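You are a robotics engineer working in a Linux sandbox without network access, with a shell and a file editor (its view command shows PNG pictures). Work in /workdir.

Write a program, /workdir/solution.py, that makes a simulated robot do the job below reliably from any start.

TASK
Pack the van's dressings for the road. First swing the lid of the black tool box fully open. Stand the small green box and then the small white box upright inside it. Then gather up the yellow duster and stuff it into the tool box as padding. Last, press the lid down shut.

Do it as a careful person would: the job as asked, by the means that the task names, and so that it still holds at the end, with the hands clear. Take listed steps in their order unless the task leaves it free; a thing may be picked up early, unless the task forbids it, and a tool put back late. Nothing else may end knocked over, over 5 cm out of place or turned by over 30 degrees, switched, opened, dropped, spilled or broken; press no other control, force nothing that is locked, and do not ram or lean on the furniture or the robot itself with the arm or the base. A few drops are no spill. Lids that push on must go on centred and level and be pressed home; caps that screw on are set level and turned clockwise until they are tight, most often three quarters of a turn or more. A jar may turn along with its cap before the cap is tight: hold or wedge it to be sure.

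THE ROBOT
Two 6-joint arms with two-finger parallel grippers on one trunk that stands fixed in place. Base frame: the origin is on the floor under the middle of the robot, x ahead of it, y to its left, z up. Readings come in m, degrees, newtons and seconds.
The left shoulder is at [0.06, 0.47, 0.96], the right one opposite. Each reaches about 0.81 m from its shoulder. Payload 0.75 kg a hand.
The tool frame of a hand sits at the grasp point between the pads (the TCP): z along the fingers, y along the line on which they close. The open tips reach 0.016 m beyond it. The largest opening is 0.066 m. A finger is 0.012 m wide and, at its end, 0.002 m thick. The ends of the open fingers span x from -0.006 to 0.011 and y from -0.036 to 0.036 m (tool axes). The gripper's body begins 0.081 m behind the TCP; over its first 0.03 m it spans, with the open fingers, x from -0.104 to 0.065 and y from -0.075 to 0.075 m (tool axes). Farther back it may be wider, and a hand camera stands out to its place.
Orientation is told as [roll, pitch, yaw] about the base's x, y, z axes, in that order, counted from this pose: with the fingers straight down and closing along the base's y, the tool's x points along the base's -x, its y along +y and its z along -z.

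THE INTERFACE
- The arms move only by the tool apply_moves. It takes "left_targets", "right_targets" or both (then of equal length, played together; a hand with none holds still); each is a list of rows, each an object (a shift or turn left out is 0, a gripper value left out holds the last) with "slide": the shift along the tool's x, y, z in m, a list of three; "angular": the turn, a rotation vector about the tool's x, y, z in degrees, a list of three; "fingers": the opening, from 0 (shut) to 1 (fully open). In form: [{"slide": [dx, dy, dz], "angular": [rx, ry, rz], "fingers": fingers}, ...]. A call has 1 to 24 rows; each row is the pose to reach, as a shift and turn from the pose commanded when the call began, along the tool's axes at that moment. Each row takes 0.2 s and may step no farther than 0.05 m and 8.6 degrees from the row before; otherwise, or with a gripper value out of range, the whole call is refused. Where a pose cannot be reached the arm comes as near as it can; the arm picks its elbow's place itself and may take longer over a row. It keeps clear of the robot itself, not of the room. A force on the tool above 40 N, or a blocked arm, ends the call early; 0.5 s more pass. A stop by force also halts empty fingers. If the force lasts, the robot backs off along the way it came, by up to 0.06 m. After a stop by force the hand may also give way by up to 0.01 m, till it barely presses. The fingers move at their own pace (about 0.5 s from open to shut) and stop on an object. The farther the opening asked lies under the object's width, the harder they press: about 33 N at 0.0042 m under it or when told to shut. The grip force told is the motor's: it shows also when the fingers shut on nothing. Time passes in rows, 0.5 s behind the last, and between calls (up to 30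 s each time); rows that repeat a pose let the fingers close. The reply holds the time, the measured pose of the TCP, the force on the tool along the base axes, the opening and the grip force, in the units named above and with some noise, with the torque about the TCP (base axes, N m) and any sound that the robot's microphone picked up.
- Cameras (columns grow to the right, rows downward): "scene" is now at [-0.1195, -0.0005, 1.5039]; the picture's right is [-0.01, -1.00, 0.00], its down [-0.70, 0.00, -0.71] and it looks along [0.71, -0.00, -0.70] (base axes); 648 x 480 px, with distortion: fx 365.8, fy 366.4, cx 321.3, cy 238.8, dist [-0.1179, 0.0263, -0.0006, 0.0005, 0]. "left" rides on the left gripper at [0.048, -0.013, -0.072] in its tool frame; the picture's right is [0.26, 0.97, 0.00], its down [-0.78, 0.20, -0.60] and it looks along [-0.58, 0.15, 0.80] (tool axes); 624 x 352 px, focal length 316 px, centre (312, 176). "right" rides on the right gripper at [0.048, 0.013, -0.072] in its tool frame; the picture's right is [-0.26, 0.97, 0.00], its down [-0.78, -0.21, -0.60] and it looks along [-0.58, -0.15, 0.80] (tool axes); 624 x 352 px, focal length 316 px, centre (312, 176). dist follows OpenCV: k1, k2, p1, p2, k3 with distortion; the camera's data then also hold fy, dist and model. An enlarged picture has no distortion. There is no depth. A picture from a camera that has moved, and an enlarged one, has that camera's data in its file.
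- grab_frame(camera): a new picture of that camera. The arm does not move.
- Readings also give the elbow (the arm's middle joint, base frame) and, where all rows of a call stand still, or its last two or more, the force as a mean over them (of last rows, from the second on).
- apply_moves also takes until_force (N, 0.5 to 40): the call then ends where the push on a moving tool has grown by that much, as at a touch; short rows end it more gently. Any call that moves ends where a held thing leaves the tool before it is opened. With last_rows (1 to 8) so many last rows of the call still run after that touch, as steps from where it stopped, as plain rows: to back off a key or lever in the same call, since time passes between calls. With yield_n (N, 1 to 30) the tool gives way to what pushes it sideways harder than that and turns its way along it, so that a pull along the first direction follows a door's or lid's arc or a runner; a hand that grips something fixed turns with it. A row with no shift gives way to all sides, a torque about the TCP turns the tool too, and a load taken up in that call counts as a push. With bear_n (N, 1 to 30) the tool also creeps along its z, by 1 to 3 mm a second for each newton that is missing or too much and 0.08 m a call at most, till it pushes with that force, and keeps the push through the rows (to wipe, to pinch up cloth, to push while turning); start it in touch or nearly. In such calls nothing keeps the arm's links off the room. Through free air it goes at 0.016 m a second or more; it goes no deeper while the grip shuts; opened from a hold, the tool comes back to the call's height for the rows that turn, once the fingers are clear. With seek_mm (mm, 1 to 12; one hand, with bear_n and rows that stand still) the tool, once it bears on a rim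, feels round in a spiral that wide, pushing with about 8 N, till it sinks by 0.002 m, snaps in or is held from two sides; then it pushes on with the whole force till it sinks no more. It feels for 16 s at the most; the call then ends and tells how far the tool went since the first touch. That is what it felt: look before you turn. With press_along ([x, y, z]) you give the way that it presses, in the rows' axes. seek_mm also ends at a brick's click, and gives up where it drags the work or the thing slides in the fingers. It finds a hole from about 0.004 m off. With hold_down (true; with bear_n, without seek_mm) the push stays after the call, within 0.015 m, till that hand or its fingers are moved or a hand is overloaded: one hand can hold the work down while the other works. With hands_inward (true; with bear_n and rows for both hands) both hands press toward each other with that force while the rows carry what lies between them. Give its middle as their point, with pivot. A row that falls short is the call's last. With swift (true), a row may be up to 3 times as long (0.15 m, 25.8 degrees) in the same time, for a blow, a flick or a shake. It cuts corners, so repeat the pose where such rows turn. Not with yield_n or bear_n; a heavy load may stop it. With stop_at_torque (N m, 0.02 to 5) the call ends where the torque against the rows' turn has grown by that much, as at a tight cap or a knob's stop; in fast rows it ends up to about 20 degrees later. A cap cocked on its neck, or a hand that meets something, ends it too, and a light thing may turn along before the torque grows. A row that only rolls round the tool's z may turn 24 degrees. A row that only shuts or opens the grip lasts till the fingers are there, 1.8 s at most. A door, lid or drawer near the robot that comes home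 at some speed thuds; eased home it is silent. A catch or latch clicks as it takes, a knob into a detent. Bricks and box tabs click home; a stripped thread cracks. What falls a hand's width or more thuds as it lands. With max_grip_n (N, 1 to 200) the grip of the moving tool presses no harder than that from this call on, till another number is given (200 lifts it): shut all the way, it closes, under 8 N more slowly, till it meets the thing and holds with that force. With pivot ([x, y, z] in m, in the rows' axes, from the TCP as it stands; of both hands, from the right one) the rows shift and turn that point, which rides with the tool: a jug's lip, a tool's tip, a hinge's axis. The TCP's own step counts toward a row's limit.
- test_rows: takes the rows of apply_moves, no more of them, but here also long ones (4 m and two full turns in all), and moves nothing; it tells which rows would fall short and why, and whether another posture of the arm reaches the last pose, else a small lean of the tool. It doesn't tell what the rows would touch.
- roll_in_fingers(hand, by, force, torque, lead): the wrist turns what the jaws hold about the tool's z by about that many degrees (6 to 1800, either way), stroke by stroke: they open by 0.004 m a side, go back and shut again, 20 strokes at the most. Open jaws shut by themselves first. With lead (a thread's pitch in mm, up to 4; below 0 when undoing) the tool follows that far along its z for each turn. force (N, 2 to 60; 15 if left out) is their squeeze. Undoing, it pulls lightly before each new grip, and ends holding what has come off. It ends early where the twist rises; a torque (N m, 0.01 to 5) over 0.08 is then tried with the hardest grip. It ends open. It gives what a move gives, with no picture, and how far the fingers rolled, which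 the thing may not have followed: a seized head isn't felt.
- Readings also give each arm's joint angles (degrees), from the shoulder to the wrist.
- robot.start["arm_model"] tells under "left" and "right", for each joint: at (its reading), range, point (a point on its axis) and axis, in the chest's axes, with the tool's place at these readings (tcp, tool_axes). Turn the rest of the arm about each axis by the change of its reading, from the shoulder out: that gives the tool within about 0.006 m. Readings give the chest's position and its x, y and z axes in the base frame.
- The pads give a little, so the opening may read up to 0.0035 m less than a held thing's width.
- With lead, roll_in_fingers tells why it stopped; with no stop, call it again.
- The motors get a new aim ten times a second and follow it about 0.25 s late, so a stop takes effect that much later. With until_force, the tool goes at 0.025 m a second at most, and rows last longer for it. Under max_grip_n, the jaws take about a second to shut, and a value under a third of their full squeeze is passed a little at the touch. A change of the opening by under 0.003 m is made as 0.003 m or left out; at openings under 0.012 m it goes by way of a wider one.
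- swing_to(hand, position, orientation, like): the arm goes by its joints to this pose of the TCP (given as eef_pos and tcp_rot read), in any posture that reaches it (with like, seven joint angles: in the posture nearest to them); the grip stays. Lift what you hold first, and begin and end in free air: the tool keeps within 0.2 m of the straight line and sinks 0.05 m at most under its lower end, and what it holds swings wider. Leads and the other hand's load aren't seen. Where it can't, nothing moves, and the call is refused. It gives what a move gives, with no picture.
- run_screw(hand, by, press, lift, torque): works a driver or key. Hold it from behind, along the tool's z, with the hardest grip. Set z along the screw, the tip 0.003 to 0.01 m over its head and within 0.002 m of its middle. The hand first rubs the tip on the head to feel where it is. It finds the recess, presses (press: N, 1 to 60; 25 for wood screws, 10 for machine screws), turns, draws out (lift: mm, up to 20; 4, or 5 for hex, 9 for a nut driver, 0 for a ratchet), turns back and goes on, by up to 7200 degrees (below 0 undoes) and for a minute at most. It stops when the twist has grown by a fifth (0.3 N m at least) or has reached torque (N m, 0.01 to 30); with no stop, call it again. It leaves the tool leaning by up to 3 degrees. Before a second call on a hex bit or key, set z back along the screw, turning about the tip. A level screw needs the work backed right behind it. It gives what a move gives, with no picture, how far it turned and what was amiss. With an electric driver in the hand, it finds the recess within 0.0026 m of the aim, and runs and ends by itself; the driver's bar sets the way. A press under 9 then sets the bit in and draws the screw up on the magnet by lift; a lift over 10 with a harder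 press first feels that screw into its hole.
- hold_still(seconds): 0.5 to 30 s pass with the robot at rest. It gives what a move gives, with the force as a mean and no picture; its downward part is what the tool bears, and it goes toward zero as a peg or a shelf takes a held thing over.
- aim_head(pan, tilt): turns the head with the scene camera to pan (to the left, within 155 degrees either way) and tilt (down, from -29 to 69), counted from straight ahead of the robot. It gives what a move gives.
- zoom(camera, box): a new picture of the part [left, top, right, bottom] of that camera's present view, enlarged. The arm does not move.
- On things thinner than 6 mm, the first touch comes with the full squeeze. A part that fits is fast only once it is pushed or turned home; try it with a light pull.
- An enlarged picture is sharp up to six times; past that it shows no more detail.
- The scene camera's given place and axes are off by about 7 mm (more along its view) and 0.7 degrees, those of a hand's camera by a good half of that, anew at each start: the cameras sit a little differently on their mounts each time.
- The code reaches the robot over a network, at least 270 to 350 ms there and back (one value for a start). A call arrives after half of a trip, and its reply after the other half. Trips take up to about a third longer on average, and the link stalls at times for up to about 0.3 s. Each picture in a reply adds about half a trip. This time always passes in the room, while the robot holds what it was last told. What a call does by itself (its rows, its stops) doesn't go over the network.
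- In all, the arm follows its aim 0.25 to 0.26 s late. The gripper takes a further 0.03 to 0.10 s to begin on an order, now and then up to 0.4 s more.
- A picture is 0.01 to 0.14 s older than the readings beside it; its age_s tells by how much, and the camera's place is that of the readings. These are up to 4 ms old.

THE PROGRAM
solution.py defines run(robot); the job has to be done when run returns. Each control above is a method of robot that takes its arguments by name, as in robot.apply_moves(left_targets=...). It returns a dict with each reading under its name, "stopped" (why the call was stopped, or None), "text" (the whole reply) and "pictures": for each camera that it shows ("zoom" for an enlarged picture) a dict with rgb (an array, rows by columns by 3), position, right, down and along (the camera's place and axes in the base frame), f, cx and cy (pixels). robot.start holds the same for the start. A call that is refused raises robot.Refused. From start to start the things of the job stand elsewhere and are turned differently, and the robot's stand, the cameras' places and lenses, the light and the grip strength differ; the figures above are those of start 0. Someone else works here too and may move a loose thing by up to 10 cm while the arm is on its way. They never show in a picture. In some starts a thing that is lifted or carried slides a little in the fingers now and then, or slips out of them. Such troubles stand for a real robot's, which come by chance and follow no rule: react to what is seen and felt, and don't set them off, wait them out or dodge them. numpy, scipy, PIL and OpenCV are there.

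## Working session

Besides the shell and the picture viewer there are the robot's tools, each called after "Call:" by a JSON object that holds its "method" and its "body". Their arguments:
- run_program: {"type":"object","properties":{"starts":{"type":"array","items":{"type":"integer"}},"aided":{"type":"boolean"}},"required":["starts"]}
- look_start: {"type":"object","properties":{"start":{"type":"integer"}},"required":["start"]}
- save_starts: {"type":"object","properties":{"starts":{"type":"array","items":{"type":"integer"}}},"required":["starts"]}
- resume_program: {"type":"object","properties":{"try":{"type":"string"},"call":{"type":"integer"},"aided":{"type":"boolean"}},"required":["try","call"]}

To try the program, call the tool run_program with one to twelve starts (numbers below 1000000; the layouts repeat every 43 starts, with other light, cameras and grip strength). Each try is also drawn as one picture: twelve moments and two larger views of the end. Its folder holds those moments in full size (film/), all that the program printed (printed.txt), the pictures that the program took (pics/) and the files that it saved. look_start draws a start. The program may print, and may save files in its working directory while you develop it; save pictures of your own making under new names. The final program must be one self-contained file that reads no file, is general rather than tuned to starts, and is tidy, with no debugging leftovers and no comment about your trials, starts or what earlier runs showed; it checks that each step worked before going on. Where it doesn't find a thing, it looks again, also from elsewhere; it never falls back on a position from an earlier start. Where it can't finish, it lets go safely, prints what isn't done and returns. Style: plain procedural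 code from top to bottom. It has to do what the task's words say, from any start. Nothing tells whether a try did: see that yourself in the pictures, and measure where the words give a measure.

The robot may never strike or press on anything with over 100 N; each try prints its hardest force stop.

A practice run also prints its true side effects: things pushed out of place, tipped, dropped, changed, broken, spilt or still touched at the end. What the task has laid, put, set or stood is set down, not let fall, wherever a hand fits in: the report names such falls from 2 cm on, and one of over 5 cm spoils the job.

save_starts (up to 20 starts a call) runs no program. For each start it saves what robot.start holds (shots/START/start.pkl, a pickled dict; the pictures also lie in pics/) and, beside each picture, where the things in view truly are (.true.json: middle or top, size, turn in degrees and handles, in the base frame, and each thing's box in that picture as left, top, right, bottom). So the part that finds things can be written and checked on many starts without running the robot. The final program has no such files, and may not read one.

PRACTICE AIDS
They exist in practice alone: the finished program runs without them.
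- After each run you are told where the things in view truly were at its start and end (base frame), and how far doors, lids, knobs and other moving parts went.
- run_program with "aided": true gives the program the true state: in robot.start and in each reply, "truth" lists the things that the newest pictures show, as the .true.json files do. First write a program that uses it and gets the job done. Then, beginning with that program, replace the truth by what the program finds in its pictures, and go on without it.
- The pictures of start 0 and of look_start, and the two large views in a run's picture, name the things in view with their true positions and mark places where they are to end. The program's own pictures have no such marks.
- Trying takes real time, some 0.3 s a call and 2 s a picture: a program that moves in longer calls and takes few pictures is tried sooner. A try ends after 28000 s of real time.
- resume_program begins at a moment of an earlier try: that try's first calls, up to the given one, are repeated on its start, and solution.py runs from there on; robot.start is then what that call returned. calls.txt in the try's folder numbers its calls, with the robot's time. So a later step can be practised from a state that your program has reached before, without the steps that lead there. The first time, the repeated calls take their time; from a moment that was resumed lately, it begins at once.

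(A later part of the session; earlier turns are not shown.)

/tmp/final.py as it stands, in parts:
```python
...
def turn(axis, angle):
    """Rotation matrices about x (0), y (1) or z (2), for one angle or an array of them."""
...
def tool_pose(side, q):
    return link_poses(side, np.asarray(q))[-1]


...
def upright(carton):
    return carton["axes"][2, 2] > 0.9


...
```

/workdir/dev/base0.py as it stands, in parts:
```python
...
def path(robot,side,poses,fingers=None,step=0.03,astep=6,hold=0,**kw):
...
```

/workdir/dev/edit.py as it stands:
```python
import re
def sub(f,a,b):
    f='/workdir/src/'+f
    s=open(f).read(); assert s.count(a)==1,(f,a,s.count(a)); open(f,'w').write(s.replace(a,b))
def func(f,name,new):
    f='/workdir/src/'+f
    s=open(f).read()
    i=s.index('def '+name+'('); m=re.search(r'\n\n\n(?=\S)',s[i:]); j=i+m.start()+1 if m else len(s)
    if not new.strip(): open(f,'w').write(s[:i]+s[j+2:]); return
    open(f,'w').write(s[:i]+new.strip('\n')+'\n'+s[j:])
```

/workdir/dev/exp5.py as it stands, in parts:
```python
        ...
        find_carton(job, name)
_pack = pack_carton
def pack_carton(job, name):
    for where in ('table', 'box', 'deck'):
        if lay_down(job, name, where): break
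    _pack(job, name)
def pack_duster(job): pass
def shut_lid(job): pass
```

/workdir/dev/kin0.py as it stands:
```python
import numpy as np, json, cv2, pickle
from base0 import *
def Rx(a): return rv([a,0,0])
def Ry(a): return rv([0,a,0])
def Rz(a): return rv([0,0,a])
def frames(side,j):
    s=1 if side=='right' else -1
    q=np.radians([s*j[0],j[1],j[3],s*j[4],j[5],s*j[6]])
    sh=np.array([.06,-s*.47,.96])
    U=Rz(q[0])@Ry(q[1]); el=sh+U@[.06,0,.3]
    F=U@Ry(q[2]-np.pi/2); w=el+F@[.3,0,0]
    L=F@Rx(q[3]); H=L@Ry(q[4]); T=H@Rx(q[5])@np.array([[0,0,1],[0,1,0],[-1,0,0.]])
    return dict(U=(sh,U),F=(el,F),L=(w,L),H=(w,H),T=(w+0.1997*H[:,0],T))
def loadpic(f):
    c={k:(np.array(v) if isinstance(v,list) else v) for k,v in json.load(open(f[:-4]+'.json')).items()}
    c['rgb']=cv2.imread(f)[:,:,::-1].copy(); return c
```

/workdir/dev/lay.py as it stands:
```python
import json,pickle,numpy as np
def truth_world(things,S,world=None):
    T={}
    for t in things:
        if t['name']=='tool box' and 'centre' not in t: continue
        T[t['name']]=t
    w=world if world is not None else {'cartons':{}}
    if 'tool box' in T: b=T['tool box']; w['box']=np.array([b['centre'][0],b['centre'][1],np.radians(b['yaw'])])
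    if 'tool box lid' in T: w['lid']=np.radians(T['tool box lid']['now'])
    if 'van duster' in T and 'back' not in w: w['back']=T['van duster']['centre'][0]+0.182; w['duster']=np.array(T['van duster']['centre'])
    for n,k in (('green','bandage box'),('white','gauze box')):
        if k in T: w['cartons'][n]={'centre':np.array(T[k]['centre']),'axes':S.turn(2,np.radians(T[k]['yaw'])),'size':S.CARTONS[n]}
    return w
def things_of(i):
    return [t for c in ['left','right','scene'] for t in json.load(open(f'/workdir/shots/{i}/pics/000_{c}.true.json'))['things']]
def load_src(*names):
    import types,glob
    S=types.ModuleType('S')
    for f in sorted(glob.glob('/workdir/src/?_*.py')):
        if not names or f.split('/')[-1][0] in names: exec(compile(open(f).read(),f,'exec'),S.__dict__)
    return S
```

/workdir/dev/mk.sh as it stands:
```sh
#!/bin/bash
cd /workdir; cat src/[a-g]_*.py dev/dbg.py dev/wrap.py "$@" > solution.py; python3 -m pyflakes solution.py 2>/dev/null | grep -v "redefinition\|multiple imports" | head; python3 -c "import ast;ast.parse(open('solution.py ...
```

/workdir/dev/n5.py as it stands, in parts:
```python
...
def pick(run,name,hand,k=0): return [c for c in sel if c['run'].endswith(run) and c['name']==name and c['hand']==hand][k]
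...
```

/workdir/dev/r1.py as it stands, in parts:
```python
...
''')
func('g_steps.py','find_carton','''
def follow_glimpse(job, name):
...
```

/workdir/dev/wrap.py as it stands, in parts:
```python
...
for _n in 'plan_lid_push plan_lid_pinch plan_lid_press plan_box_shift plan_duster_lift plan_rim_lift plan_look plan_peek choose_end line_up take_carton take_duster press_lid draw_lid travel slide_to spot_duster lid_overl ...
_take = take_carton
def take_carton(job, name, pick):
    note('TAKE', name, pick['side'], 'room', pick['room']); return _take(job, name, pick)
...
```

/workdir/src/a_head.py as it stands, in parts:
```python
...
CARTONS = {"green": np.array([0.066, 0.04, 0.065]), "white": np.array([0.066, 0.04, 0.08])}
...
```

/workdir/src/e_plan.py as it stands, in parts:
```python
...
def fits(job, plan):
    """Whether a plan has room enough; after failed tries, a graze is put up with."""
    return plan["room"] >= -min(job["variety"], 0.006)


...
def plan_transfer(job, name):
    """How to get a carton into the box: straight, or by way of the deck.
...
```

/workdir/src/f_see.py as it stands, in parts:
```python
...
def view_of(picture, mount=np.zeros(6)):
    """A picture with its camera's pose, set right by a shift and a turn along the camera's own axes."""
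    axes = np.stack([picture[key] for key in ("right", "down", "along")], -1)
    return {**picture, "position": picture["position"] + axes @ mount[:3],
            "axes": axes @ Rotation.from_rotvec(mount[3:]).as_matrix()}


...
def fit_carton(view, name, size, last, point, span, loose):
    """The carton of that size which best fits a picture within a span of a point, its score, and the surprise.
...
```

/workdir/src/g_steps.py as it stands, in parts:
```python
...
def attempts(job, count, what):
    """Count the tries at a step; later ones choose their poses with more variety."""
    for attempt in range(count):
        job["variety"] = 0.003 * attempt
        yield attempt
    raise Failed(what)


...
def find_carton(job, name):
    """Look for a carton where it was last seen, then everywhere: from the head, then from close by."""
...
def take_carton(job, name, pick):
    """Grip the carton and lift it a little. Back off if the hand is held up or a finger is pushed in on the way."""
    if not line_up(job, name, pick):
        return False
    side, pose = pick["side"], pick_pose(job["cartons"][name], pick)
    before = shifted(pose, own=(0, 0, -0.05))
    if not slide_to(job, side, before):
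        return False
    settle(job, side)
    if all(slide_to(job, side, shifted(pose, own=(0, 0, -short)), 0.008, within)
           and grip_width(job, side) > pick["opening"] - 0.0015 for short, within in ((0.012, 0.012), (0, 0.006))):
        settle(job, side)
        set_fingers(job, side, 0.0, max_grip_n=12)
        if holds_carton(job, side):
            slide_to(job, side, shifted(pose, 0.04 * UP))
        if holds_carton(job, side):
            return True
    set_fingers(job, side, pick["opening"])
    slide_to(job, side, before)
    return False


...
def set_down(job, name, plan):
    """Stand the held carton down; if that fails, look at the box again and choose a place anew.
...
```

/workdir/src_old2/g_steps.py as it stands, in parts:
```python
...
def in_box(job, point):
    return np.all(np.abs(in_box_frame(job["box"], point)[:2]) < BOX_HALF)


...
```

```bash
cd /workdir/dev && cat > r2.py <<'E'
from edit import *
sub('g_steps.py','''    if not line_up(job, name, pick):
        return False
    side, pose = pick["side"], pick_pose''','''    side, pose = pick["side"], pick_pose''')
func('g_steps.py','pack_carton','''
def pack_carton(job, name):
    """Move the carton till it is seen upright in the box. If the hand finds it elsewhere, plan from that."""
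    for _ in attempts(job, 10, f"the {name} box does not stand in the tool box"):
        expected, plan = job["cartons"][name], plan_transfer(job, name)
        if fits(job, plan) and line_up(job, name, plan["pick"]):
            if take_carton(job, name, plan["pick"]):
                set_down(job, name, plan)
        elif job["cartons"][name] is not expected:
            continue
        find_carton(job, name)
        if in_box(job["box"], job["cartons"][name]["centre"]) and upright(job["cartons"][name]):
            return
''')
E
python3 r2.py && sed -i 's/if take_carton(job, name, plan\[.pick.\]):/if line_up(job, name, plan["pick"]) and take_carton(job, name, plan["pick"]):/' exp5.py && python3 - <<'E'
s=open('/workdir/dev/wrap.py').read()
s=s.replace('''_take = take_carton
def take_carton(job, name, pick):''','''_take = line_up
def line_up(job, name, pick):''')
open('/workdir/dev/wrap.py','w').write(s)
E
./mk.sh
```

```text
(no output)
```

Call:
{"method": "resume_program", "body": {"try": "036_start178", "call": 44, "aided": true}}

```text
start 178: the program ran to its end; ended at 666 s after 205 calls; force stops 1, the hardest at 40 N; side effects: bandage box broken; picture: runs/037_start178/film.png
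truly, at the start (base frame, m): tool box lid middle [0.397, -0.065, 1.12], turned to 68.0 degrees (shut 0.0, open 105.0); bandage box middle [0.348, -0.142, 0.912], turned 53.0 degrees; tool box top [0.391, 0.04, 0.884], turned -177.0 degrees; gauze box middle [0.405, -0.308, 0.92], turned 141.0 degrees; van duster middle [0.423, 0.45, 0.881], its own corners [[0.234, 0.546, 0.882], [0.246, 0.344, 0.881], [0.604, 0.36, 0.881], [0.593, 0.562, 0.881]], 100% lying open; tool box middle [0.391, 0.04, 0.941], turned -177.0 degrees; loading list board middle [0.591, 0.5, 1.242], turned -90.0 degrees; torch middle [0.37, 0.65, 0.902], turned -70.0 degrees; gate key middle [0.591, -0.305, 1.25], turned -90.0 degrees; cleaning list board middle [0.591, 0.3, 1.242], turned -90.0 degrees; daily check board middle [0.591, 0.7, 1.242], turned -90.0 degrees; kiosk key middle [0.591, -0.23, 1.25], turned -90.0 degrees; ramp key middle [0.591, -0.155, 1.25], turned -90.0 degrees
truly, at the end (base frame, m): tool box lid middle [0.391, 0.041, 1.047], turned to -0.0 degrees (shut 0.0, open 105.0); bandage box middle [0.338, 0.065, 0.916], turned 7.0 degrees; tool box top [0.391, 0.04, 0.884], turned -177.0 degrees; gauze box middle [0.27, 0.007, 0.924], turned -131.0 degrees; van duster middle [0.462, 0.051, 0.905], its own corners [[0.456, 0.08, 0.888], [0.4, 0.051, 0.887], [0.431, -0.015, 0.886], [0.544, 0.119, 0.886]], 29% lying open; tool box middle [0.391, 0.04, 0.941], turned -177.0 degrees; loading list board middle [0.591, 0.5, 1.242], turned -90.0 degrees; torch middle [0.37, 0.65, 0.902], turned -70.0 degrees; gate key middle [0.591, -0.305, 1.25], turned -90.0 degrees; cleaning list board middle [0.591, 0.3, 1.242], turned -90.0 degrees; daily check board middle [0.591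, 0.7, 1.242], turned -90.0 degrees; kiosk key middle [0.591, -0.23, 1.25], turned -90.0 degrees; ramp key middle [0.591, -0.155, 1.25], turned -91.0 degrees
truly, parts that move: tool box lid turns from 0 (shut) to 105 (open) degrees: 68 at the start, -0 to 105 on the way, -0 at the end
```

```bash
cd /workdir/dev && python3 rep.py ../runs/037_* | cut -c1-600; python3 showlog.py ../runs/037_start178 10 130 | grep -v "fitbox\|lying" | cut -c1-200
```

```text
037_start178 L6 b[ 52 -28  36] t0 g[123  27  44] t0 cloth max[157  90  11] box moved 0/0 F34 cpu84 26:stopped in row 3 (right hand): the force 26:crack 202:click
     o Tg14 !line_up Tg11 !slide_to !take_carton Tg18 !line_up Tg5 !slide_to !take_carton Tg23 !line_up Tg11 !line_up Tg24 !slide_to !take_carton !travel !measure_carton Tg24 !take_carton !measure_carton Tg11 Sg11 !measure_carton Tw48 Sw23 Tw23 Sw20 !measure_carton D22 c860/0 c466/0 c253/0 press 
   # fit white up [ 0.405 -0.304  0.92 ] 141 0.81 0.12
   # measure_carton white -> True
   # lid_overlap -> -0.028
10 zoom scene
11 zoom scene
   # fit green up [ 0.346 -0.229  0.912] 149 0.73 0.01
   # print green 0.712 1.0
   # fit green up [ 0.344 -0.231  0.913] 143 0.72 0.00
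   # print green 0.729 1.0
   # measure_carton green -> True
12 zoom scene
13 zoom scene
   # fit white up [ 0.404 -0.305  0.92 ] 142 0.81 0.00
   # measure_carton white -> True
   # choose_end -> 1
   # TAKE green right room 0.014
   # plan_peek green right room 0.015 pick None cpu 0.0
14 ap r 136.1 [406 -278 992] e [0 0 0] F [-12 -7 -2] g65.8/0
15 grab_frame right
   # fit green up [ 0.332 -0.215  0.916] 145 0.79 0.03
   # print green 0.653 -1.0
   # fit green up [ 0.332 -0.215  0.916] 145 0.79 0.03
   # print green 0.647 -1.0
   # measure_carton green -> True
   # line_up green -> False
   # TAKE green right room 0.011
   # plan_peek green right room 0.011 pick None cpu 0.0
16 ap r 145.5 [377 -263 1035] e [9 -35 38] F [-13 -7 -7] g65.8/0
17 ap r 147.7 [368 -230 998] e [0 -2 0] F [-15 -8 -5] g65.8/0
18 grab_frame right
   # fit green up [ 0.329 -0.222  0.899] 137 0.75 0.03
   # print green 0.665 -1.0
   # fit green up [ 0.328 -0.221  0.896] 137 0.75 0.03
   # print green 0.672 -1.0
   # measure_carton green -> True
19 ap r 151.6 [360 -236 979] e [-1 -2 -5] F [17 9 1] g65.8/0
20 ap r 152.9 [360 -234 984] e [-1 0 0] F [2 0 -7] g65.8/0
21 grab_frame right
   # fit green up [ 0.331 -0.223  0.901] 134 0.78 0.00
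   # print green 0.679 -1.0
   # fit green up [ 0.329 -0.222  0.898] 135 0.78 0.00
   # print green 0.677 -1.0
   # measure_carton green -> True
   # line_up green -> True
22 ap r 156.6 [362 -242 969] e [-2 4 10] F [10 6 15] g65.1/0 G[350 -216 912]150/90
23 ap r 158.1 [362 -242 969] e [-2 3 10] F [3 3 18] g65.1/0 G[350 -217 912]121/90
24 ap r 159.4 [363 -243 969] e [-1 2 9] F [2 3 26] g64.9/0 G[351 -217 913]118/90
25 ap r 160.7 [366 -249 967] e [2 -4 7] F [-4 -2 31] g64.7/0 G[353 -221 914]120/90
26 ap r 162.2 [364 -246 963] e [18 -10 36] F [-6 -2 1] g65.3/0 G[352 -219 911]120/90 heard: crack stops so far: 1, the hardest at 40 N stopped in row 3 (right hand): the force on the tool passed its l
27 sw r 163.4 [365 -247 964] e [1 0 1] F [8 1 5] g65.3/0 G[352 -219 911]119/90 stops so far: 1, the hardest at 40 N
   # slide_to right -> False
28 ap r 164.7 [365 -247 964] e [1 0 1] F [9 3 5] g65.6/0 G[352 -219 911]118/90 stops so far: 1, the hardest at 40 N
29 ap r 166.1 [364 -244 964] e [0 1 5] F [-12 -5 5] g65.3/0 G[352 -218 910]120/90 stops so far: 1, the hardest at 40 N
   # take_carton green -> False
30 ap r 169.4 [301 -470 1156] e [2 1 -1] F [6 2 -5] g65.8/0 G[351 -217 910]23/90 stops so far: 1, the hardest at 40 N
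31 zoom scene
32 zoom scene
   # fit green up [ 0.337 -0.225  0.912] 137 0.68 0.01
   # print green 0.633 1.0
   # fit green up [ 0.336 -0.224  0.913] 138 0.68 0.01
   # print green 0.622 1.0
   # measure_carton green -> True
   # TAKE green right room 0.018
   # plan_peek green right room 0.02 pick None cpu 0.0
33 ap r 179.2 [385 -286 999] e [-1 -1 -3] F [-1 -2 4] g65.8/0 stops so far: 1, the hardest at 40 N
34 ap r 180.6 [386 -286 1000] e [0 0 -2] F [0 1 -6] g65.8/0 stops so far: 1, the hardest at 40 N
35 grab_frame right
   # fit green up [ 0.332 -0.204  0.906] 131 0.84 0.05
   # print green 0.591 -1.0
   # fit green up [ 0.336 -0.212  0.909] 133 0.82 0.02
   # print green 0.548 -1.0
   # measure_carton green -> True
   # line_up green -> False
   # TAKE green right room 0.005
   # plan_peek green right room 0.053 pick None cpu 0.0
36 ap r 189.8 [358 -302 1019] e [-4 -56 9] F [-13 -3 -5] g65.8/0 stops so far: 1, the hardest at 40 N
37 ap r 192.8 [363 -247 1008] e [1 -1 -2] F [-14 -5 -3] g65.8/0 stops so far: 1, the hardest at 40 N
38 grab_frame right
   # fit green up [ 0.334 -0.216  0.897] 129 0.76 0.01
   # print green 0.682 -1.0
   # fit green up [ 0.333 -0.214  0.896] 129 0.76 0.01
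   # print green 0.696 -1.0
   # measure_carton green -> True
   # line_up green -> True
39 ap r 196.5 [372 -264 952] e [-2 0 -2] F [2 1 6] g65.8/0 stops so far: 1, the hardest at 40 N
40 ap r 199.1 [357 -245 928] e [0 -2 0] F [2 -2 8] g65.8/0 G[343 -201 910]-39/90 stops so far: 1, the hardest at 40 N
41 ap r 200.5 [357 -243 926] e [6 -6 6] F [14 -6 22] g65.8/0 G[342 -200 910]-55/90 W[404 -307 919]140/0 stops so far: 1, the hardest at 40 N
   # slide_to right -> False
42 ap r 202.0 [357 -243 926] e [6 -6 6] F [14 -6 22] g65.8/0 G[342 -200 910]-54/90 stops so far: 1, the hardest at 40 N
43 ap r 203.7 [374 -265 953] e [0 -1 -1] F [-3 1 -7] g65.8/0 W[404 -307 920]141/0 stops so far: 1, the hardest at 40 N
   # take_carton green -> False
44 ap r 207.3 [297 -472 1156] e [-2 -2 -2] F [3 1 -8] g65.8/0 stops so far: 1, the hardest at 40 N
45 zoom scene
46 zoom scene
   # fit green up [ 0.336 -0.217  0.912] 132 0.59 0.00
   # print green 0.699 1.0
   # fit green up [ 0.335 -0.216  0.913] 131 0.58 0.00
   # print green 0.702 1.0
   # measure_carton green -> True
   # TAKE green right room 0.023
   # plan_peek green right room 0.013 pick None cpu 0.0
47 ap r 217.1 [368 -287 982] e [-1 -1 -3] F [0 -1 7] g65.8/0 stops so far: 1, the hardest at 40 N
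48 ap r 218.4 [370 -285 984] e [0 0 -1] F [-10 -5 -3] g65.8/0 stops so far: 1, the hardest at 40 N
49 grab_frame right
   # fit green up [ 0.344 -0.182  0.909] -151 0.94 0.12
   # print green 0.867 1.0
   # fit green up [ 0.336 -0.197  0.92 ] 122 0.89 0.06
   # print green 0.556 -1.0
   # measure_carton green -> True
   # line_up green -> False
   # TAKE green right room 0.011
   # plan_peek green right room 0.058 pick None cpu 0.0
50 ap r 227.4 [346 -269 1030] e [-4 -39 6] F [-9 -3 -2] g65.8/0 stops so far: 1, the hardest at 40 N
51 ap r 231.4 [348 -230 1022] e [-2 0 -1] F [-11 -5 -2] g65.8/0 stops so far: 1, the hardest at 40 N
52 grab_frame right
   # fit green up [ 0.346 -0.196  0.911] -151 0.91 0.12
   # print green 0.85 1.0
   # fit green up [ 0.346 -0.196  0.912] -151 0.91 0.12
   # print green 0.849 1.0
   # measure_carton green -> True
   # line_up green -> False
   # TAKE green right room 0.024
   # plan_peek green right room 0.038 pick None cpu 0.0
53 ap r 240.7 [293 -317 993] e .. F [10 8 4] g65.8/0 stops so far: 1, the hardest at 40 N
54 ap r 246.0 [292 -222 996] e [-1 -1 -3] F [5 13 -2] g65.8/0 stops so far: 1, the hardest at 40 N
55 ap r 247.4 [292 -220 998] e [-1 0 -1] F [3 2 -9] g65.8/0 stops so far: 1, the hardest at 40 N
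56 grab_frame right
   # fit green up [ 0.339 -0.206  0.891] -147 0.91 0.01
   # print green 0.869 1.0
   # fit green up [ 0.338 -0.206  0.893] -148 0.91 0.01
   # print green 0.871 1.0
   # measure_carton green -> True
57 ap r 251.1 [291 -231 981] e [0 -1 -2] F [3 10 -2] g65.8/0 stops so far: 1, the hardest at 40 N
58 grab_frame right
   # fit green up [ 0.342 -0.206  0.892] -147 0.91 0.00
   # print green 0.857 1.0
   # fit green up [ 0.341 -0.206  0.892] -147 0.92 0.00
   # print green 0.854 1.0
   # measure_carton green -> True
   # line_up green -> True
59 ap r 255.3 [278 -240 927] e [-1 -2 0] F [3 0 9] g65.8/0 stops so far: 1, the hardest at 40 N
   # slide_to right -> False
   # take_carton green -> False
   # travel right -> False
60 ap r 275.3 [360 -466 1074] e .. F [1 0 -8] g65.8/0 stops so far: 1, the hardest at 40 N
61 ap r 278.8 [301 -470 1157] e [1 1 0] F [3 2 -7] g65.8/0 stops so far: 1, the hardest at 40 N
62 zoom scene
63 zoom scene
   # fit green up [ 0.312 -0.199  0.912] 151 0.61 0.12
   # print green 0.315 -1.0
   # measure_carton green -> False
   # plan_look right room 0.033 pick None cpu 0.0
64 ap r 285.8 [344 -236 981] e [-4 -2 -3] F [1 -2 7] g65.8/0 stops so far: 1, the hardest at 40 N
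65 ap r 287.1 [346 -235 981] e [-2 -1 -4] F [-12 -2 -1] g65.8/0 stops so far: 1, the hardest at 40 N
66 ap r 288.4 [347 -234 984] e [0 0 -1] F [-2 0 -8] g65.8/0 stops so far: 1, the hardest at 40 N
67 grab_frame right
   # fit green up [ 0.347 -0.196  0.908] -148 0.87 0.01
   # print green 0.838 1.0
   # fit green up [ 0.347 -0.197  0.909] -148 0.88 0.01
   # print green 0.841 1.0
   # measure_carton green -> True
   # TAKE green right room 0.024
   # plan_peek green right room 0.04 pick None cpu 0.0
68 ap r 297.3 [337 -338 993] e .. F [13 7 3] g65.8/0 stops so far: 1, the hardest at 40 N
69 ap r 303.0 [317 -233 1002] e [11 -14 -4] F [3 8 1] g65.8/0 stops so far: 1, the hardest at 40 N
70 ap r 304.3 [306 -221 1002] e [0 -2 -3] F [7 13 -1] g65.8/0 stops so far: 1, the hardest at 40 N
71 ap r 305.6 [306 -219 1005] e [-1 0 0] F [0 2 -8] g65.8/0 stops so far: 1, the hardest at 40 N
72 grab_frame right
   # fit green up [ 0.338 -0.205  0.894] -148 0.92 0.01
   # print green 0.875 1.0
   # fit green up [ 0.337 -0.205  0.896] -148 0.92 0.01
   # print green 0.873 1.0
   # measure_carton green -> True
   # line_up green -> True
73 ap r 310.0 [285 -231 941] e [-2 -2 -1] F [4 -1 8] g65.8/0 stops so far: 1, the hardest at 40 N
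74 ap r 313.9 [315 -216 923] e [-2 1 0] F [-9 -9 3] g65.8/0 G[357 -188 910]-133/90 stops so far: 1, the hardest at 40 N
75 ap r 315.8 [325 -212 917] e [-1 0 0] F [-9 -8 4] g65.8/0 G[363 -183 910]-127/90 stops so far: 1, the hardest at 40 N
76 ap r 320.9 [326 -212 916] e [0 0 -1] F [-3 -7 4] g0.0/0 G[377 -172 910]-153/90 stops so far: 1, the hardest at 40 N
77 ap r 322.7 [326 -212 916] e [0 0 -1] F [-4 -7 3] g66.0/0 stops so far: 1, the hardest at 40 N
78 ap r 324.9 [286 -231 940] e [0 -2 -1] F [7 10 -7] g66.0/0 stops so far: 1, the hardest at 40 N
   # take_carton green -> False
79 ap r 330.8 [352 -469 1078] e .. F [2 2 -8] g66.0/0 stops so far: 1, the hardest at 40 N
80 ap r 334.1 [300 -469 1155] e [0 1 -2] F [3 2 -6] g66.0/0 stops so far: 1, the hardest at 40 N
81 zoom scene
82 zoom scene
   # fit green up [ 0.34  -0.172  0.912] 137 0.23 0.12
   # print green 0.5 0.0
   # fit green up [ 0.315 -0.155  0.913] 141 0.27 0.12
   # print green 0.5 0.0
   # measure_carton green -> False
   # plan_look right room 0.035 pick None cpu 0.0
83 ap r 342.1 [328 -233 986] e [-4 -1 -3] F [2 -2 5] g66.0/0 stops so far: 1, the hardest at 40 N
84 ap r 343.4 [332 -233 986] e [-1 -1 -2] F [-12 -3 -2] g66.0/0 stops so far: 1, the hardest at 40 N
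85 grab_frame right
   # fit green up [ 0.385 -0.172  0.907] -122 0.78 0.12
   # print green 0.705 -1.0
   # fit green up [ 0.384 -0.173  0.908] -123 0.78 0.12
   # print green 0.71 -1.0
   # measure_carton green -> True
   # plan_look right room 0.056 pick None cpu 0.0
86 ap r 349.0 [421 -241 1029] e [-1 -2 -2] F [-16 -2 -2] g66.0/0 stops so far: 1, the hardest at 40 N
87 grab_frame right
   # fit green up [ 0.383 -0.165  0.912] -122 0.85 0.01
   # print green 0.826 1.0
   # fit green up [ 0.383 -0.165  0.911] -123 0.85 0.01
   # print green 0.814 1.0
   # measure_carton green -> True
   # TAKE green right room 0.011
   # plan_peek green right room 0.014 pick None cpu 0.0
88 ap r 355.8 [351 -196 1004] e [-3 -1 -4] F [13 6 1] g66.0/0 stops so far: 1, the hardest at 40 N
89 ap r 357.1 [353 -195 1009] e [-1 0 1] F [3 2 -6] g66.0/0 stops so far: 1, the hardest at 40 N
90 grab_frame right
   # fit green up [ 0.38  -0.171  0.907] -122 0.93 0.00
   # print green 0.877 1.0
   # fit green up [ 0.379 -0.172  0.908] -122 0.93 0.00
   # print green 0.874 1.0
   # measure_carton green -> True
   # line_up green -> True
91 ap r 361.1 [350 -226 961] e [-2 -1 -1] F [0 -1 8] g66.0/0 stops so far: 1, the hardest at 40 N
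92 ap r 364.1 [362 -202 937] e [-1 0 2] F [-9 -7 2] g66.0/0 stops so far: 1, the hardest at 40 N
93 ap r 366.0 [366 -194 926] e [-1 1 1] F [-8 -8 2] g66.0/0 G[377 -171 910]-70/90 stops so far: 1, the hardest at 40 N
94 ap r 369.1 [367 -193 928] e [0 1 1] F [-10 -6 0] g43.6/10 G[369 -166 910]-23/90 stops so far: 1, the hardest at 40 N
95 ap r 370.8 [367 -192 964] e [0 2 -2] F [2 1 -10] g43.1/10 G[370 -167 945]-63/89 stops so far: 1, the hardest at 40 N
   # take_carton green -> True
   # STAND green room 0.011 [0.347 0.061 0.916]
96 ap r 376.9 [392 -193 1327] e .. F [-8 -8 -14] g43.1/10 G[407 -170 1313]-8/88 stops so far: 1, the hardest at 40 N
97 ap r 382.7 [310 43 1111] e .. F [2 1 4] g43.1/9 G[322 53 1092]-2/23 stops so far: 1, the hardest at 40 N
98 ap r 384.4 [331 54 1041] e [0 -1 -3] F [-1 -9 0] g43.1/10 G[344 61 1022]9/7 stops so far: 1, the hardest at 40 N
99 ap r 385.7 [332 55 1039] e [2 0 -6] F [5 23 4] g43.1/9 G[345 62 1020]9/7 stops so far: 1, the hardest at 40 N
100 ap r 387.0 [332 55 1043] e [1 0 -1] F [3 1 -8] g43.1/10 G[344 63 1024]9/7 stops so far: 1, the hardest at 40 N
101 ap r 388.9 [330 54 1005] e [-1 -1 1] F [0 0 4] g43.1/9 G[343 62 987]9/8 stops so far: 1, the hardest at 40 N
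102 ap r 390.6 [330 54 972] e [-1 -1 -1] F [0 3 6] g43.1/9 G[342 63 953]9/8 stops so far: 1, the hardest at 40 N
103 ap r 394.7 [330 54 956] e [-1 -1 -16] F [1 3 6] g42.9/9 G[342 63 938]9/8 stops so far: 1, the hardest at 40 N
104 sw r 395.8 [330 54 956] e [0 0 0] F [2 7 0] g42.9/9 stops so far: 1, the hardest at 40 N
105 ap r 397.4 [330 54 956] e [0 0 0] F [2 6 0] g56.1/0 G[338 65 916]7/0 stops so far: 1, the hardest at 40 N
106 ap r 399.4 [331 55 1038] e [0 0 -6] F [0 2 -8] g56.1/0 stops so far: 1, the hardest at 40 N
107 ap r 405.2 [347 -419 1143] e [47 51 -15] F [13 4 7] g56.1/0 stops so far: 1, the hardest at 40 N
108 ap r 406.8 [299 -470 1152] e [-1 0 -5] F [12 1 8] g56.1/0 stops so far: 1, the hardest at 40 N
109 zoom scene
110 zoom scene
   # fit green up [0.337 0.07  0.912] 9 0.94 0.04
   # measure_carton green -> False
   # plan_look left room 0.034 pick None cpu 0.0
111 ap l 413.6 [328 58 1008] e [-1 2 -1] F [-15 21 -9] g65.6/0 stops so far: 1, the hardest at 40 N
112 grab_frame left
   # fit green up [0.337 0.072 0.909] 8 0.90 0.06
   # measure_carton green -> True
   # TAKE white right room 0.048
   # plan_peek white right room 0.035 pick None cpu 0.0
113 ap l 421.3 [298 469 1155] e [-1 -1 -2] F [10 -2 8] g65.6/0 stops so far: 1, the hardest at 40 N
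114 ap r 423.0 [298 -471 1153] e [-2 -1 -5] F [12 1 9] g66.0/0 stops so far: 1, the hardest at 40 N
115 ap r 425.9 [361 -277 1006] e [-3 -2 -4] F [2 -1 6] g66.0/0 stops so far: 1, the hardest at 40 N
116 ap r 427.2 [362 -275 1006] e [-2 0 -3] F [-11 -8 -3] g66.0/0 stops so far: 1, the hardest at 40 N
117 ap r 428.5 [365 -274 1008] e [0 1 -1] F [-9 -7 -3] g66.0/0 stops so far: 1, the hardest at 40 N
118 grab_frame right
   # fit white up [ 0.399 -0.304  0.916] 138 0.80 0.01
   # measure_carton white -> True
   # line_up white -> True
119 ap r 431.9 [402 -304 992] e [2 0 0] F [-12 -5 -3] g66.0/0 stops so far: 1, the hardest at 40 N
120 ap r 434.2 [400 -306 952] e [-1 -1 -3] F [1 1 7] g66.0/0 stops so far: 1, the hardest at 40 N
121 ap r 435.7 [400 -305 942] e [-2 -1 -1] F [0 1 6] g66.0/0 stops so far: 1, the hardest at 40 N
122 ap r 438.9 [400 -306 940] e [-1 -1 -3] F [1 0 5] g38.9/10 W[402 -308 920]141/0 stops so far: 1, the hardest at 40 N
123 ap r 440.5 [403 -305 981] e [1 0 -2] F [2 1 -9] g38.9/9 W[405 -308 961]140/0 stops so far: 1, the hardest at 40 N
   # take_carton white -> True
   # STAND white room 0.023 [ 0.07  -0.1    0.873]
124 ap r 447.3 [284 -230 1340] e .. F [-6 -6 -13] g38.9/9 W[296 -216 1324]-171/54 stops so far: 1, the hardest at 40 N
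125 ap r 453.0 [80 -103 1056] e [10 -3 58] F [0 0 2] g38.9/9 W[83 -102 1033]-112/8 stops so far: 1, the hardest at 40 N
126 ap r 455.0 [70 -104 994] e [-1 -4 -3] F [1 1 6] g38.9/9 W[76 -104 973]-88/4 stops so far: 1, the hardest at 40 N
127 ap r 456.4 [69 -101 995] e [-1 0 -3] F [0 -13 -5] g38.9/9 W[76 -101 973]-87/4 stops so far: 1, the hardest at 40 N
128 ap r 458.4 [69 -103 952] e [-1 -3 -5] F [1 2 7] g38.9/9 W[75 -103 931]-87/4 stops so far: 1, the hardest at 40 N
129 ap r 460.1 [69 -102 921] e [-1 -2 -4] F [0 1 6] g38.9/9 W[75 -103 900]-87/4 stops so far: 1, the hardest at 40 N
130 ap r 464.3 [69 -102 905] e [-1 -2 -20] F [0 2 7] g38.9/9 W[75 -103 884]-86/4 stops so far: 1, the hardest at 40 N
```

```bash
cd /workdir/dev && cat > rel.py <<'E'
import pickle,glob,re,numpy as np,os,sys
for pat in sys.argv[1:]:
  out=[]
  for d in sorted(glob.glob('../runs/%s*'%pat)):
    if not os.path.exists(d+'/log.pkl'): continue
    L=pickle.load(open(d+'/log.pkl','rb'))
    name=None
    for i,e in enumerate(L):
        for n in e['note']:
            if n.startswith('STAND'): name={'green':'bandage box','white':'gauze box'}[n.split()[1]]
        if name and 0<e['args'].get('bear_n',99)<9 and i+2<len(L) and 'bear_n' not in L[i+1]['args']:
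            g=lambda k:[t for t in L[k].get('truth',[]) if t['name']==name and 'centre' in t]
            s=e['side']
            if g(i) and g(i+2):
                out.append('%s:%d(%d°,%dmm,F%d)'%(d[-3:],round(1000*(g(i)[0]['centre'][2]-g(i+2)[0]['centre'][2])),g(i)[0]['tilt'],1000*(L[i-1][s+'_eef_pos'][2]-e[s+'_eef_pos'][2]),e[s+'_wrist_force'][2]))
            name=None
  print(pat,' '.join(out))
E
python3 rel.py 029 030 031 033 034 035 036 037
```

```text
029 
030 
031 
033 175:12(8°,23mm,F5) 175:1(1°,18mm,F4) 175:0(0°,23mm,F8) 177:2(4°,28mm,F9) 177:1(1°,15mm,F11) 177:1(2°,18mm,F8)
034 174:1(2°,21mm,F10) 174:0(0°,29mm,F14) 174:13(2°,17mm,F5) 174:0(0°,18mm,F13) 175:2(4°,23mm,F7) 175:7(2°,18mm,F5) 175:0(0°,25mm,F9) 216:3(8°,19mm,F5) 216:1(1°,27mm,F12) 216:5(1°,22mm,F4) 216:0(0°,21mm,F8) 217:7(8°,24mm,F5) 217:0(0°,16mm,F10) 217:1(2°,21mm,F6) 226:2(5°,23mm,F11) 226:0(1°,20mm,F12) 238:5(9°,17mm,F7) 238:3(4°,16mm,F4) 238:14(3°,18mm,F6) 238:0(0°,24mm,F5) 239:0(0°,30mm,F10) 239:0(1°,19mm,F9) 240:6(3°,17mm,F6) 240:4(6°,15mm,F9) 240:1(2°,17mm,F8) 240:0(0°,26mm,F9) 243:1(3°,21mm,F9) 243:11(5°,17mm,F6) 243:0(0°,26mm,F5) 246:18(2°,17mm,F5) 246:1(2°,25mm,F11) 246:16(2°,16mm,F5) 246:0(1°,28mm,F10) 250:13(2°,16mm,F7) 250:2(3°,13mm,F8) 250:11(3°,15mm,F5) 250:1(4°,21mm,F7)
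035 221:1(4°,14mm,F8) 221:2(4°,26mm,F9) 221:4(4°,16mm,F6) 221:0(0°,18mm,F7)
036 141:5(87°,20mm,F5) 141:0(0°,30mm,F11) 141:4(96°,32mm,F6) 141:0(0°,8mm,F9) 150:0(90°,20mm,F9) 150:4(4°,22mm,F5) 150:3(86°,20mm,F6) 150:0(2°,21mm,F7) 150:1(2°,26mm,F7) 174:4(1°,24mm,F5) 174:2(3°,24mm,F9) 174:1(88°,21mm,F7) 174:3(7°,19mm,F8) 174:3(5°,18mm,F7) 177:3(84°,8mm,F7) 177:0(0°,18mm,F12) 177:5(96°,26mm,F5) 177:2(4°,10mm,F8) 177:2(3°,16mm,F7) 178:23(89°,9mm,F7) 180:0(90°,23mm,F7) 180:7(1°,24mm,F5) 180:9(86°,17mm,F5) 180:1(3°,23mm,F9) 180:2(8°,23mm,F7)
037 178:22(8°,15mm,F6) 178:11(4°,15mm,F6) 178:0(0°,22mm,F5)
```

```bash
cd /workdir/runs/037_start178/pics && ls *right.png | head -20 && python3 - <<'E'
from PIL import Image
import glob
fs=sorted(glob.glob('*right.png'))[1:9]
ims=[Image.open(f).convert('RGB') for f in fs]
sheet=Image.new('RGB',(624*2,352*4))
for i,im in enumerate(ims): sheet.paste(im,((i%2)*624,(i//2)*352))
sheet.save('/tmp/s.png'); print(fs)
E
```

```text
077_right.png
081_right.png
084_right.png
102_right.png
106_right.png
119_right.png
123_right.png
128_right.png
130_right.png
140_right.png
146_right.png
161_right.png
164_right.png
167_right.png
198_right.png
['081_right.png', '084_right.png', '102_right.png', '106_right.png', '119_right.png', '123_right.png', '128_right.png', '130_right.png']
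```

View /tmp/s.png

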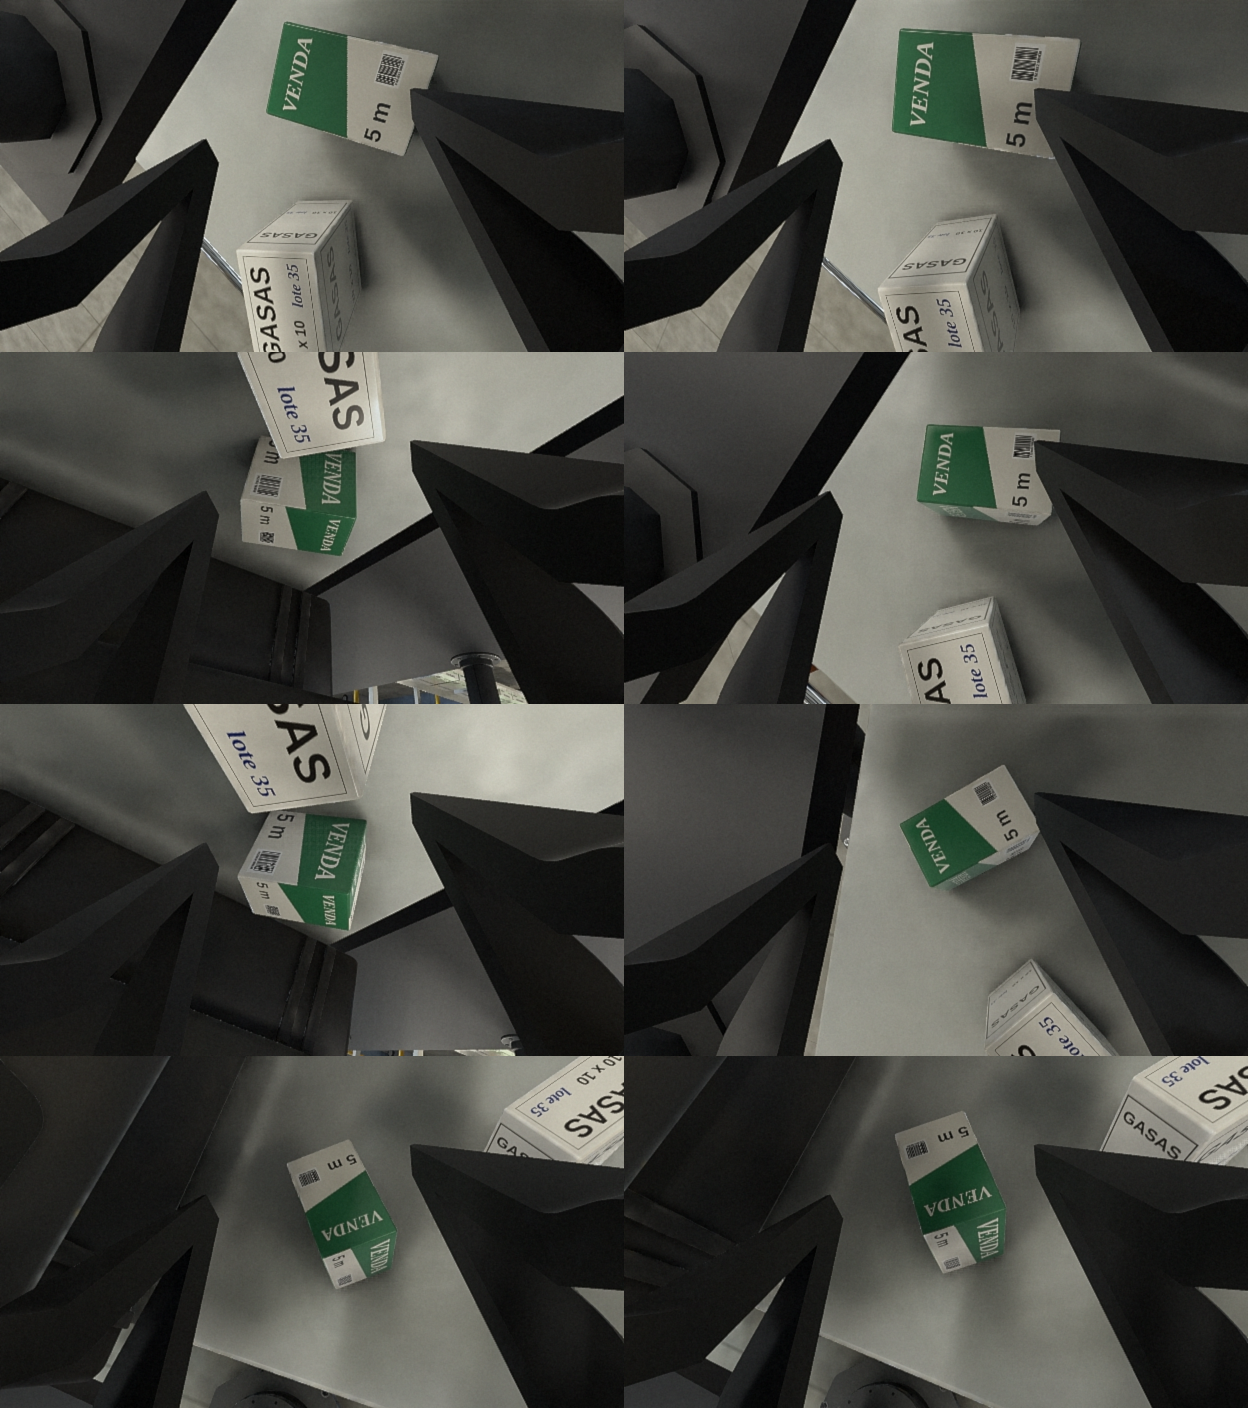

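```bash
cd /workdir/dev && cat lay.py | head -60; cat > al.py <<'E'
import sys,json,glob,numpy as np
from PIL import Image
from lay import *
S=load_src('a','b','c','d','e','f')
def pic(f):
    j=json.load(open(f[:-4]+'.json')); return j
fs=sorted(glob.glob('../runs/037_start178/pics/*right.png'))[:7]
print(pic(fs[0]))
E
python3 al.py; grep -l "json" *.py | head -20
```

```text
import json,pickle,numpy as np
def truth_world(things,S,world=None):
    T={}
    for t in things:
        if t['name']=='tool box' and 'centre' not in t: continue
        T[t['name']]=t
    w=world if world is not None else {'cartons':{}}
    if 'tool box' in T: b=T['tool box']; w['box']=np.array([b['centre'][0],b['centre'][1],np.radians(b['yaw'])])
    if 'tool box lid' in T: w['lid']=np.radians(T['tool box lid']['now'])
    if 'van duster' in T and 'back' not in w: w['back']=T['van duster']['centre'][0]+0.182; w['duster']=np.array(T['van duster']['centre'])
    for n,k in (('green','bandage box'),('white','gauze box')):
        if k in T: w['cartons'][n]={'centre':np.array(T[k]['centre']),'axes':S.turn(2,np.radians(T[k]['yaw'])),'size':S.CARTONS[n]}
    return w
def things_of(i):
    return [t for c in ['left','right','scene'] for t in json.load(open(f'/workdir/shots/{i}/pics/000_{c}.true.json'))['things']]
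def load_src(*names):
    import types,glob
    S=types.ModuleType('S')
    for f in sorted(glob.glob('/workdir/src/?_*.py')):
        if not names or f.split('/')[-1][0] in names: exec(compile(open(f).read(),f,'exec'),S.__dict__)
    return S
{'position': [0.4496, -0.3267, 1.0491], 'right': [-0.7797, -0.6227, 0.0651], 'down': [-0.3515, 0.5214, 0.7776], 'along': [-0.5182, 0.5834, -0.6254], 'f': 315.9, 'cx': 312.0, 'cy': 176.0, 'age_s': 0.046}
al.py
data.py
kin0.py
lay.py
summ.py
t3.py
t4.py
```

```bash
cd /workdir/dev && cat > lagw.py <<'E'
import pickle,glob,re,numpy as np,os,sys
from lay import *
S=load_src('a','b')
A=[[],[],[]]
for d in sorted(sum([glob.glob('../runs/%s*'%p) for p in sys.argv[1:]],[])):
    if not os.path.exists(d+'/log.pkl'): continue
    L=pickle.load(open(d+'/log.pkl','rb'))
    on=False
    for i,e in enumerate(L):
        if any(n.startswith('line_up') and n.endswith('True') for n in e['note']): on=True; k=0
        if 'max_grip_n' in e['args'] or any(n.startswith('take_carton') or n.startswith('slide_to') for n in e['note']): on=False
        if on and e['tag']=='apply_moves':
            s=e['side']
            q=np.radians(np.delete(e[s+'_joint angles'],2))*([1]*6 if s=='right' else [-1,1,1,-1,1,-1])
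            w=S.tool_pose(s,e['want'][s]); w0=S.tool_pose(s,L[i-1]['want'][s])
            if np.linalg.norm(w[0]-w0[0])>0.005:
                left=w[0]-S.tool_pose(s,q)[0]
                A[min(k,2)].append((left@w[1][:,2]*1000,np.linalg.norm(left)*1000,d[-12:],i+1)); k+=1
for a in A:
    print(len(a),np.percentile([x[0] for x in a],[0,5,50,90,95]).round(1),np.percentile([x[1] for x in a],[50,90,95]).round(1))
    print('   ',[(round(x[0],1),round(x[1],1),x[2],x[3]) for x in sorted(a,reverse=True)[:6]])
E
python3 lagw.py 033 034 035 036 037
```

```text
85 [-8.1 -5.1 -0.8  0.6  1.8] [2.5 4.7 6.7]
    [(np.float64(6.8), np.float64(11.1), '037_start178', 22), (np.float64(3.4), np.float64(3.6), '034_start216', 73), (np.float64(2.6), np.float64(3.1), '034_start243', 73), (np.float64(2.6), np.float64(2.8), '036_start150', 68), (np.float64(1.8), np.float64(2.3), '036_start177', 71), (np.float64(1.6), np.float64(2.6), '037_start178', 73)]
84 [-13.9  -6.5  -1.1   1.3   2.3] [2.7 6.4 7.4]
    [(np.float64(41.7), np.float64(41.7), '037_start178', 26), (np.float64(4.4), np.float64(4.9), '034_start238', 55), (np.float64(3.6), np.float64(4.0), '033_start177', 93), (np.float64(2.3), np.float64(2.7), '037_start178', 92), (np.float64(2.3), np.float64(3.1), '034_start240', 79), (np.float64(2.3), np.float64(3.0), '036_start150', 69)]
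83 [-8.8 -6.7 -1.2  1.1  1.6] [3.1 6.5 7.4]
    [(np.float64(10.7), np.float64(10.9), '037_start178', 41), (np.float64(4.7), np.float64(5.1), '034_start238', 56), (np.float64(2.7), np.float64(3.0), '033_start177', 94), (np.float64(1.8), np.float64(2.2), '034_start238', 32), (np.float64(1.6), np.float64(2.9), '034_start240', 80), (np.float64(1.5), np.float64(3.2), '033_start177', 76)]
```

```bash
cd /workdir/dev && cat data.py | head -70; cat > al.py <<'E'
import sys,json,glob,numpy as np,cv2
from PIL import Image
from lay import *
S=load_src('a','b','c','d','e','f')
def pic(f):
    j=json.load(open(f[:-4]+'.json')); j={k:np.array(v) if isinstance(v,list) else v for k,v in j.items()}; j['rgb']=np.array(Image.open(f).convert('RGB')); return S.view_of(j)
fs=sorted(glob.glob('../runs/037_start178/pics/*right.png'))[:7]
size=S.CARTONS['green']
for f in fs:
    v=pic(f)
    for last in (None,{'centre':np.array([.332,-.218,.912]),'axes':S.turn(2,np.radians(135))},{'centre':np.array([.343,-.212,.912]),'axes':S.turn(2,np.radians(28))}):
        c,s,d=S.fit_carton(v,'green',size,last,np.array([.335,-.22,.912]),.15,True)
        print(f[-13:],c['centre'].round(3),round(np.degrees(np.arctan2(c['axes'][1,0],c['axes'][0,0]))%180),'%.2f %.2f'%(s,d),end=' | ')
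    print()
E
python3 al.py
```

```text
import glob,pickle,json,os,numpy as np
from kin0 import loadpic
def run_pics(run):
    """(file, picture, truth dict by name (accumulated), log entry)"""
    L=pickle.load(open(run+'/log.pkl','rb'))
    fs=[f for f in sorted(glob.glob(run+'/pics/*.png')) if '/000_' not in f]
    last={}
    for e in L:
        last={k:v for k,v in {**last,**e}.items() if k.startswith(('left_','right_'))}; e.update(last)
    es=[e for e in L if e['tag'] in('zoom','grab_frame')]
    T={}; out=[]
    for f,e in zip(fs,es):
        now={t['name']:t for t in e.get('truth',[]) if 'centre' in t}
        T={**T,**now}
        out.append((f,loadpic(f),dict(T),now,e))
    return out
077_right.png [ 0.318 -0.196  0.902] 127 0.82 0.12 | 077_right.png [ 0.326 -0.205  0.91 ] 136 0.81 0.02 | 077_right.png [ 0.346 -0.204  0.915] 28 0.79 0.01 | 
081_right.png [ 0.348 -0.213  0.908] 27 0.82 0.12 | 081_right.png [ 0.33  -0.223  0.899] 135 0.76 0.01 | 081_right.png [ 0.348 -0.213  0.908] 27 0.82 0.00 | 
084_right.png [ 0.341 -0.218  0.915] 27 0.85 0.12 | 084_right.png [ 0.331 -0.223  0.901] 134 0.78 0.01 | 084_right.png [ 0.341 -0.218  0.914] 27 0.84 0.01 | 
102_right.png [ 0.324 -0.192  0.905] 126 0.87 0.12 | 102_right.png [ 0.326 -0.2    0.912] 131 0.87 0.05 | 102_right.png [ 0.35  -0.204  0.909] 27 0.81 0.01 | 
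106_right.png [ 0.344 -0.215  0.905] 21 0.84 0.12 | 106_right.png [ 0.335 -0.217  0.9  ] 131 0.75 0.01 | 106_right.png [ 0.344 -0.216  0.908] 26 0.83 0.00 | 
119_right.png [ 0.344 -0.182  0.909] 29 0.94 0.12 | 119_right.png [ 0.344 -0.182  0.909] 29 0.94 0.12 | 119_right.png [ 0.346 -0.187  0.912] 27 0.91 0.06 | 
123_right.png [ 0.346 -0.196  0.911] 29 0.91 0.12 | 123_right.png [ 0.346 -0.196  0.911] 29 0.91 0.12 | 123_right.png [ 0.346 -0.196  0.912] 29 0.91 0.03 | 
```

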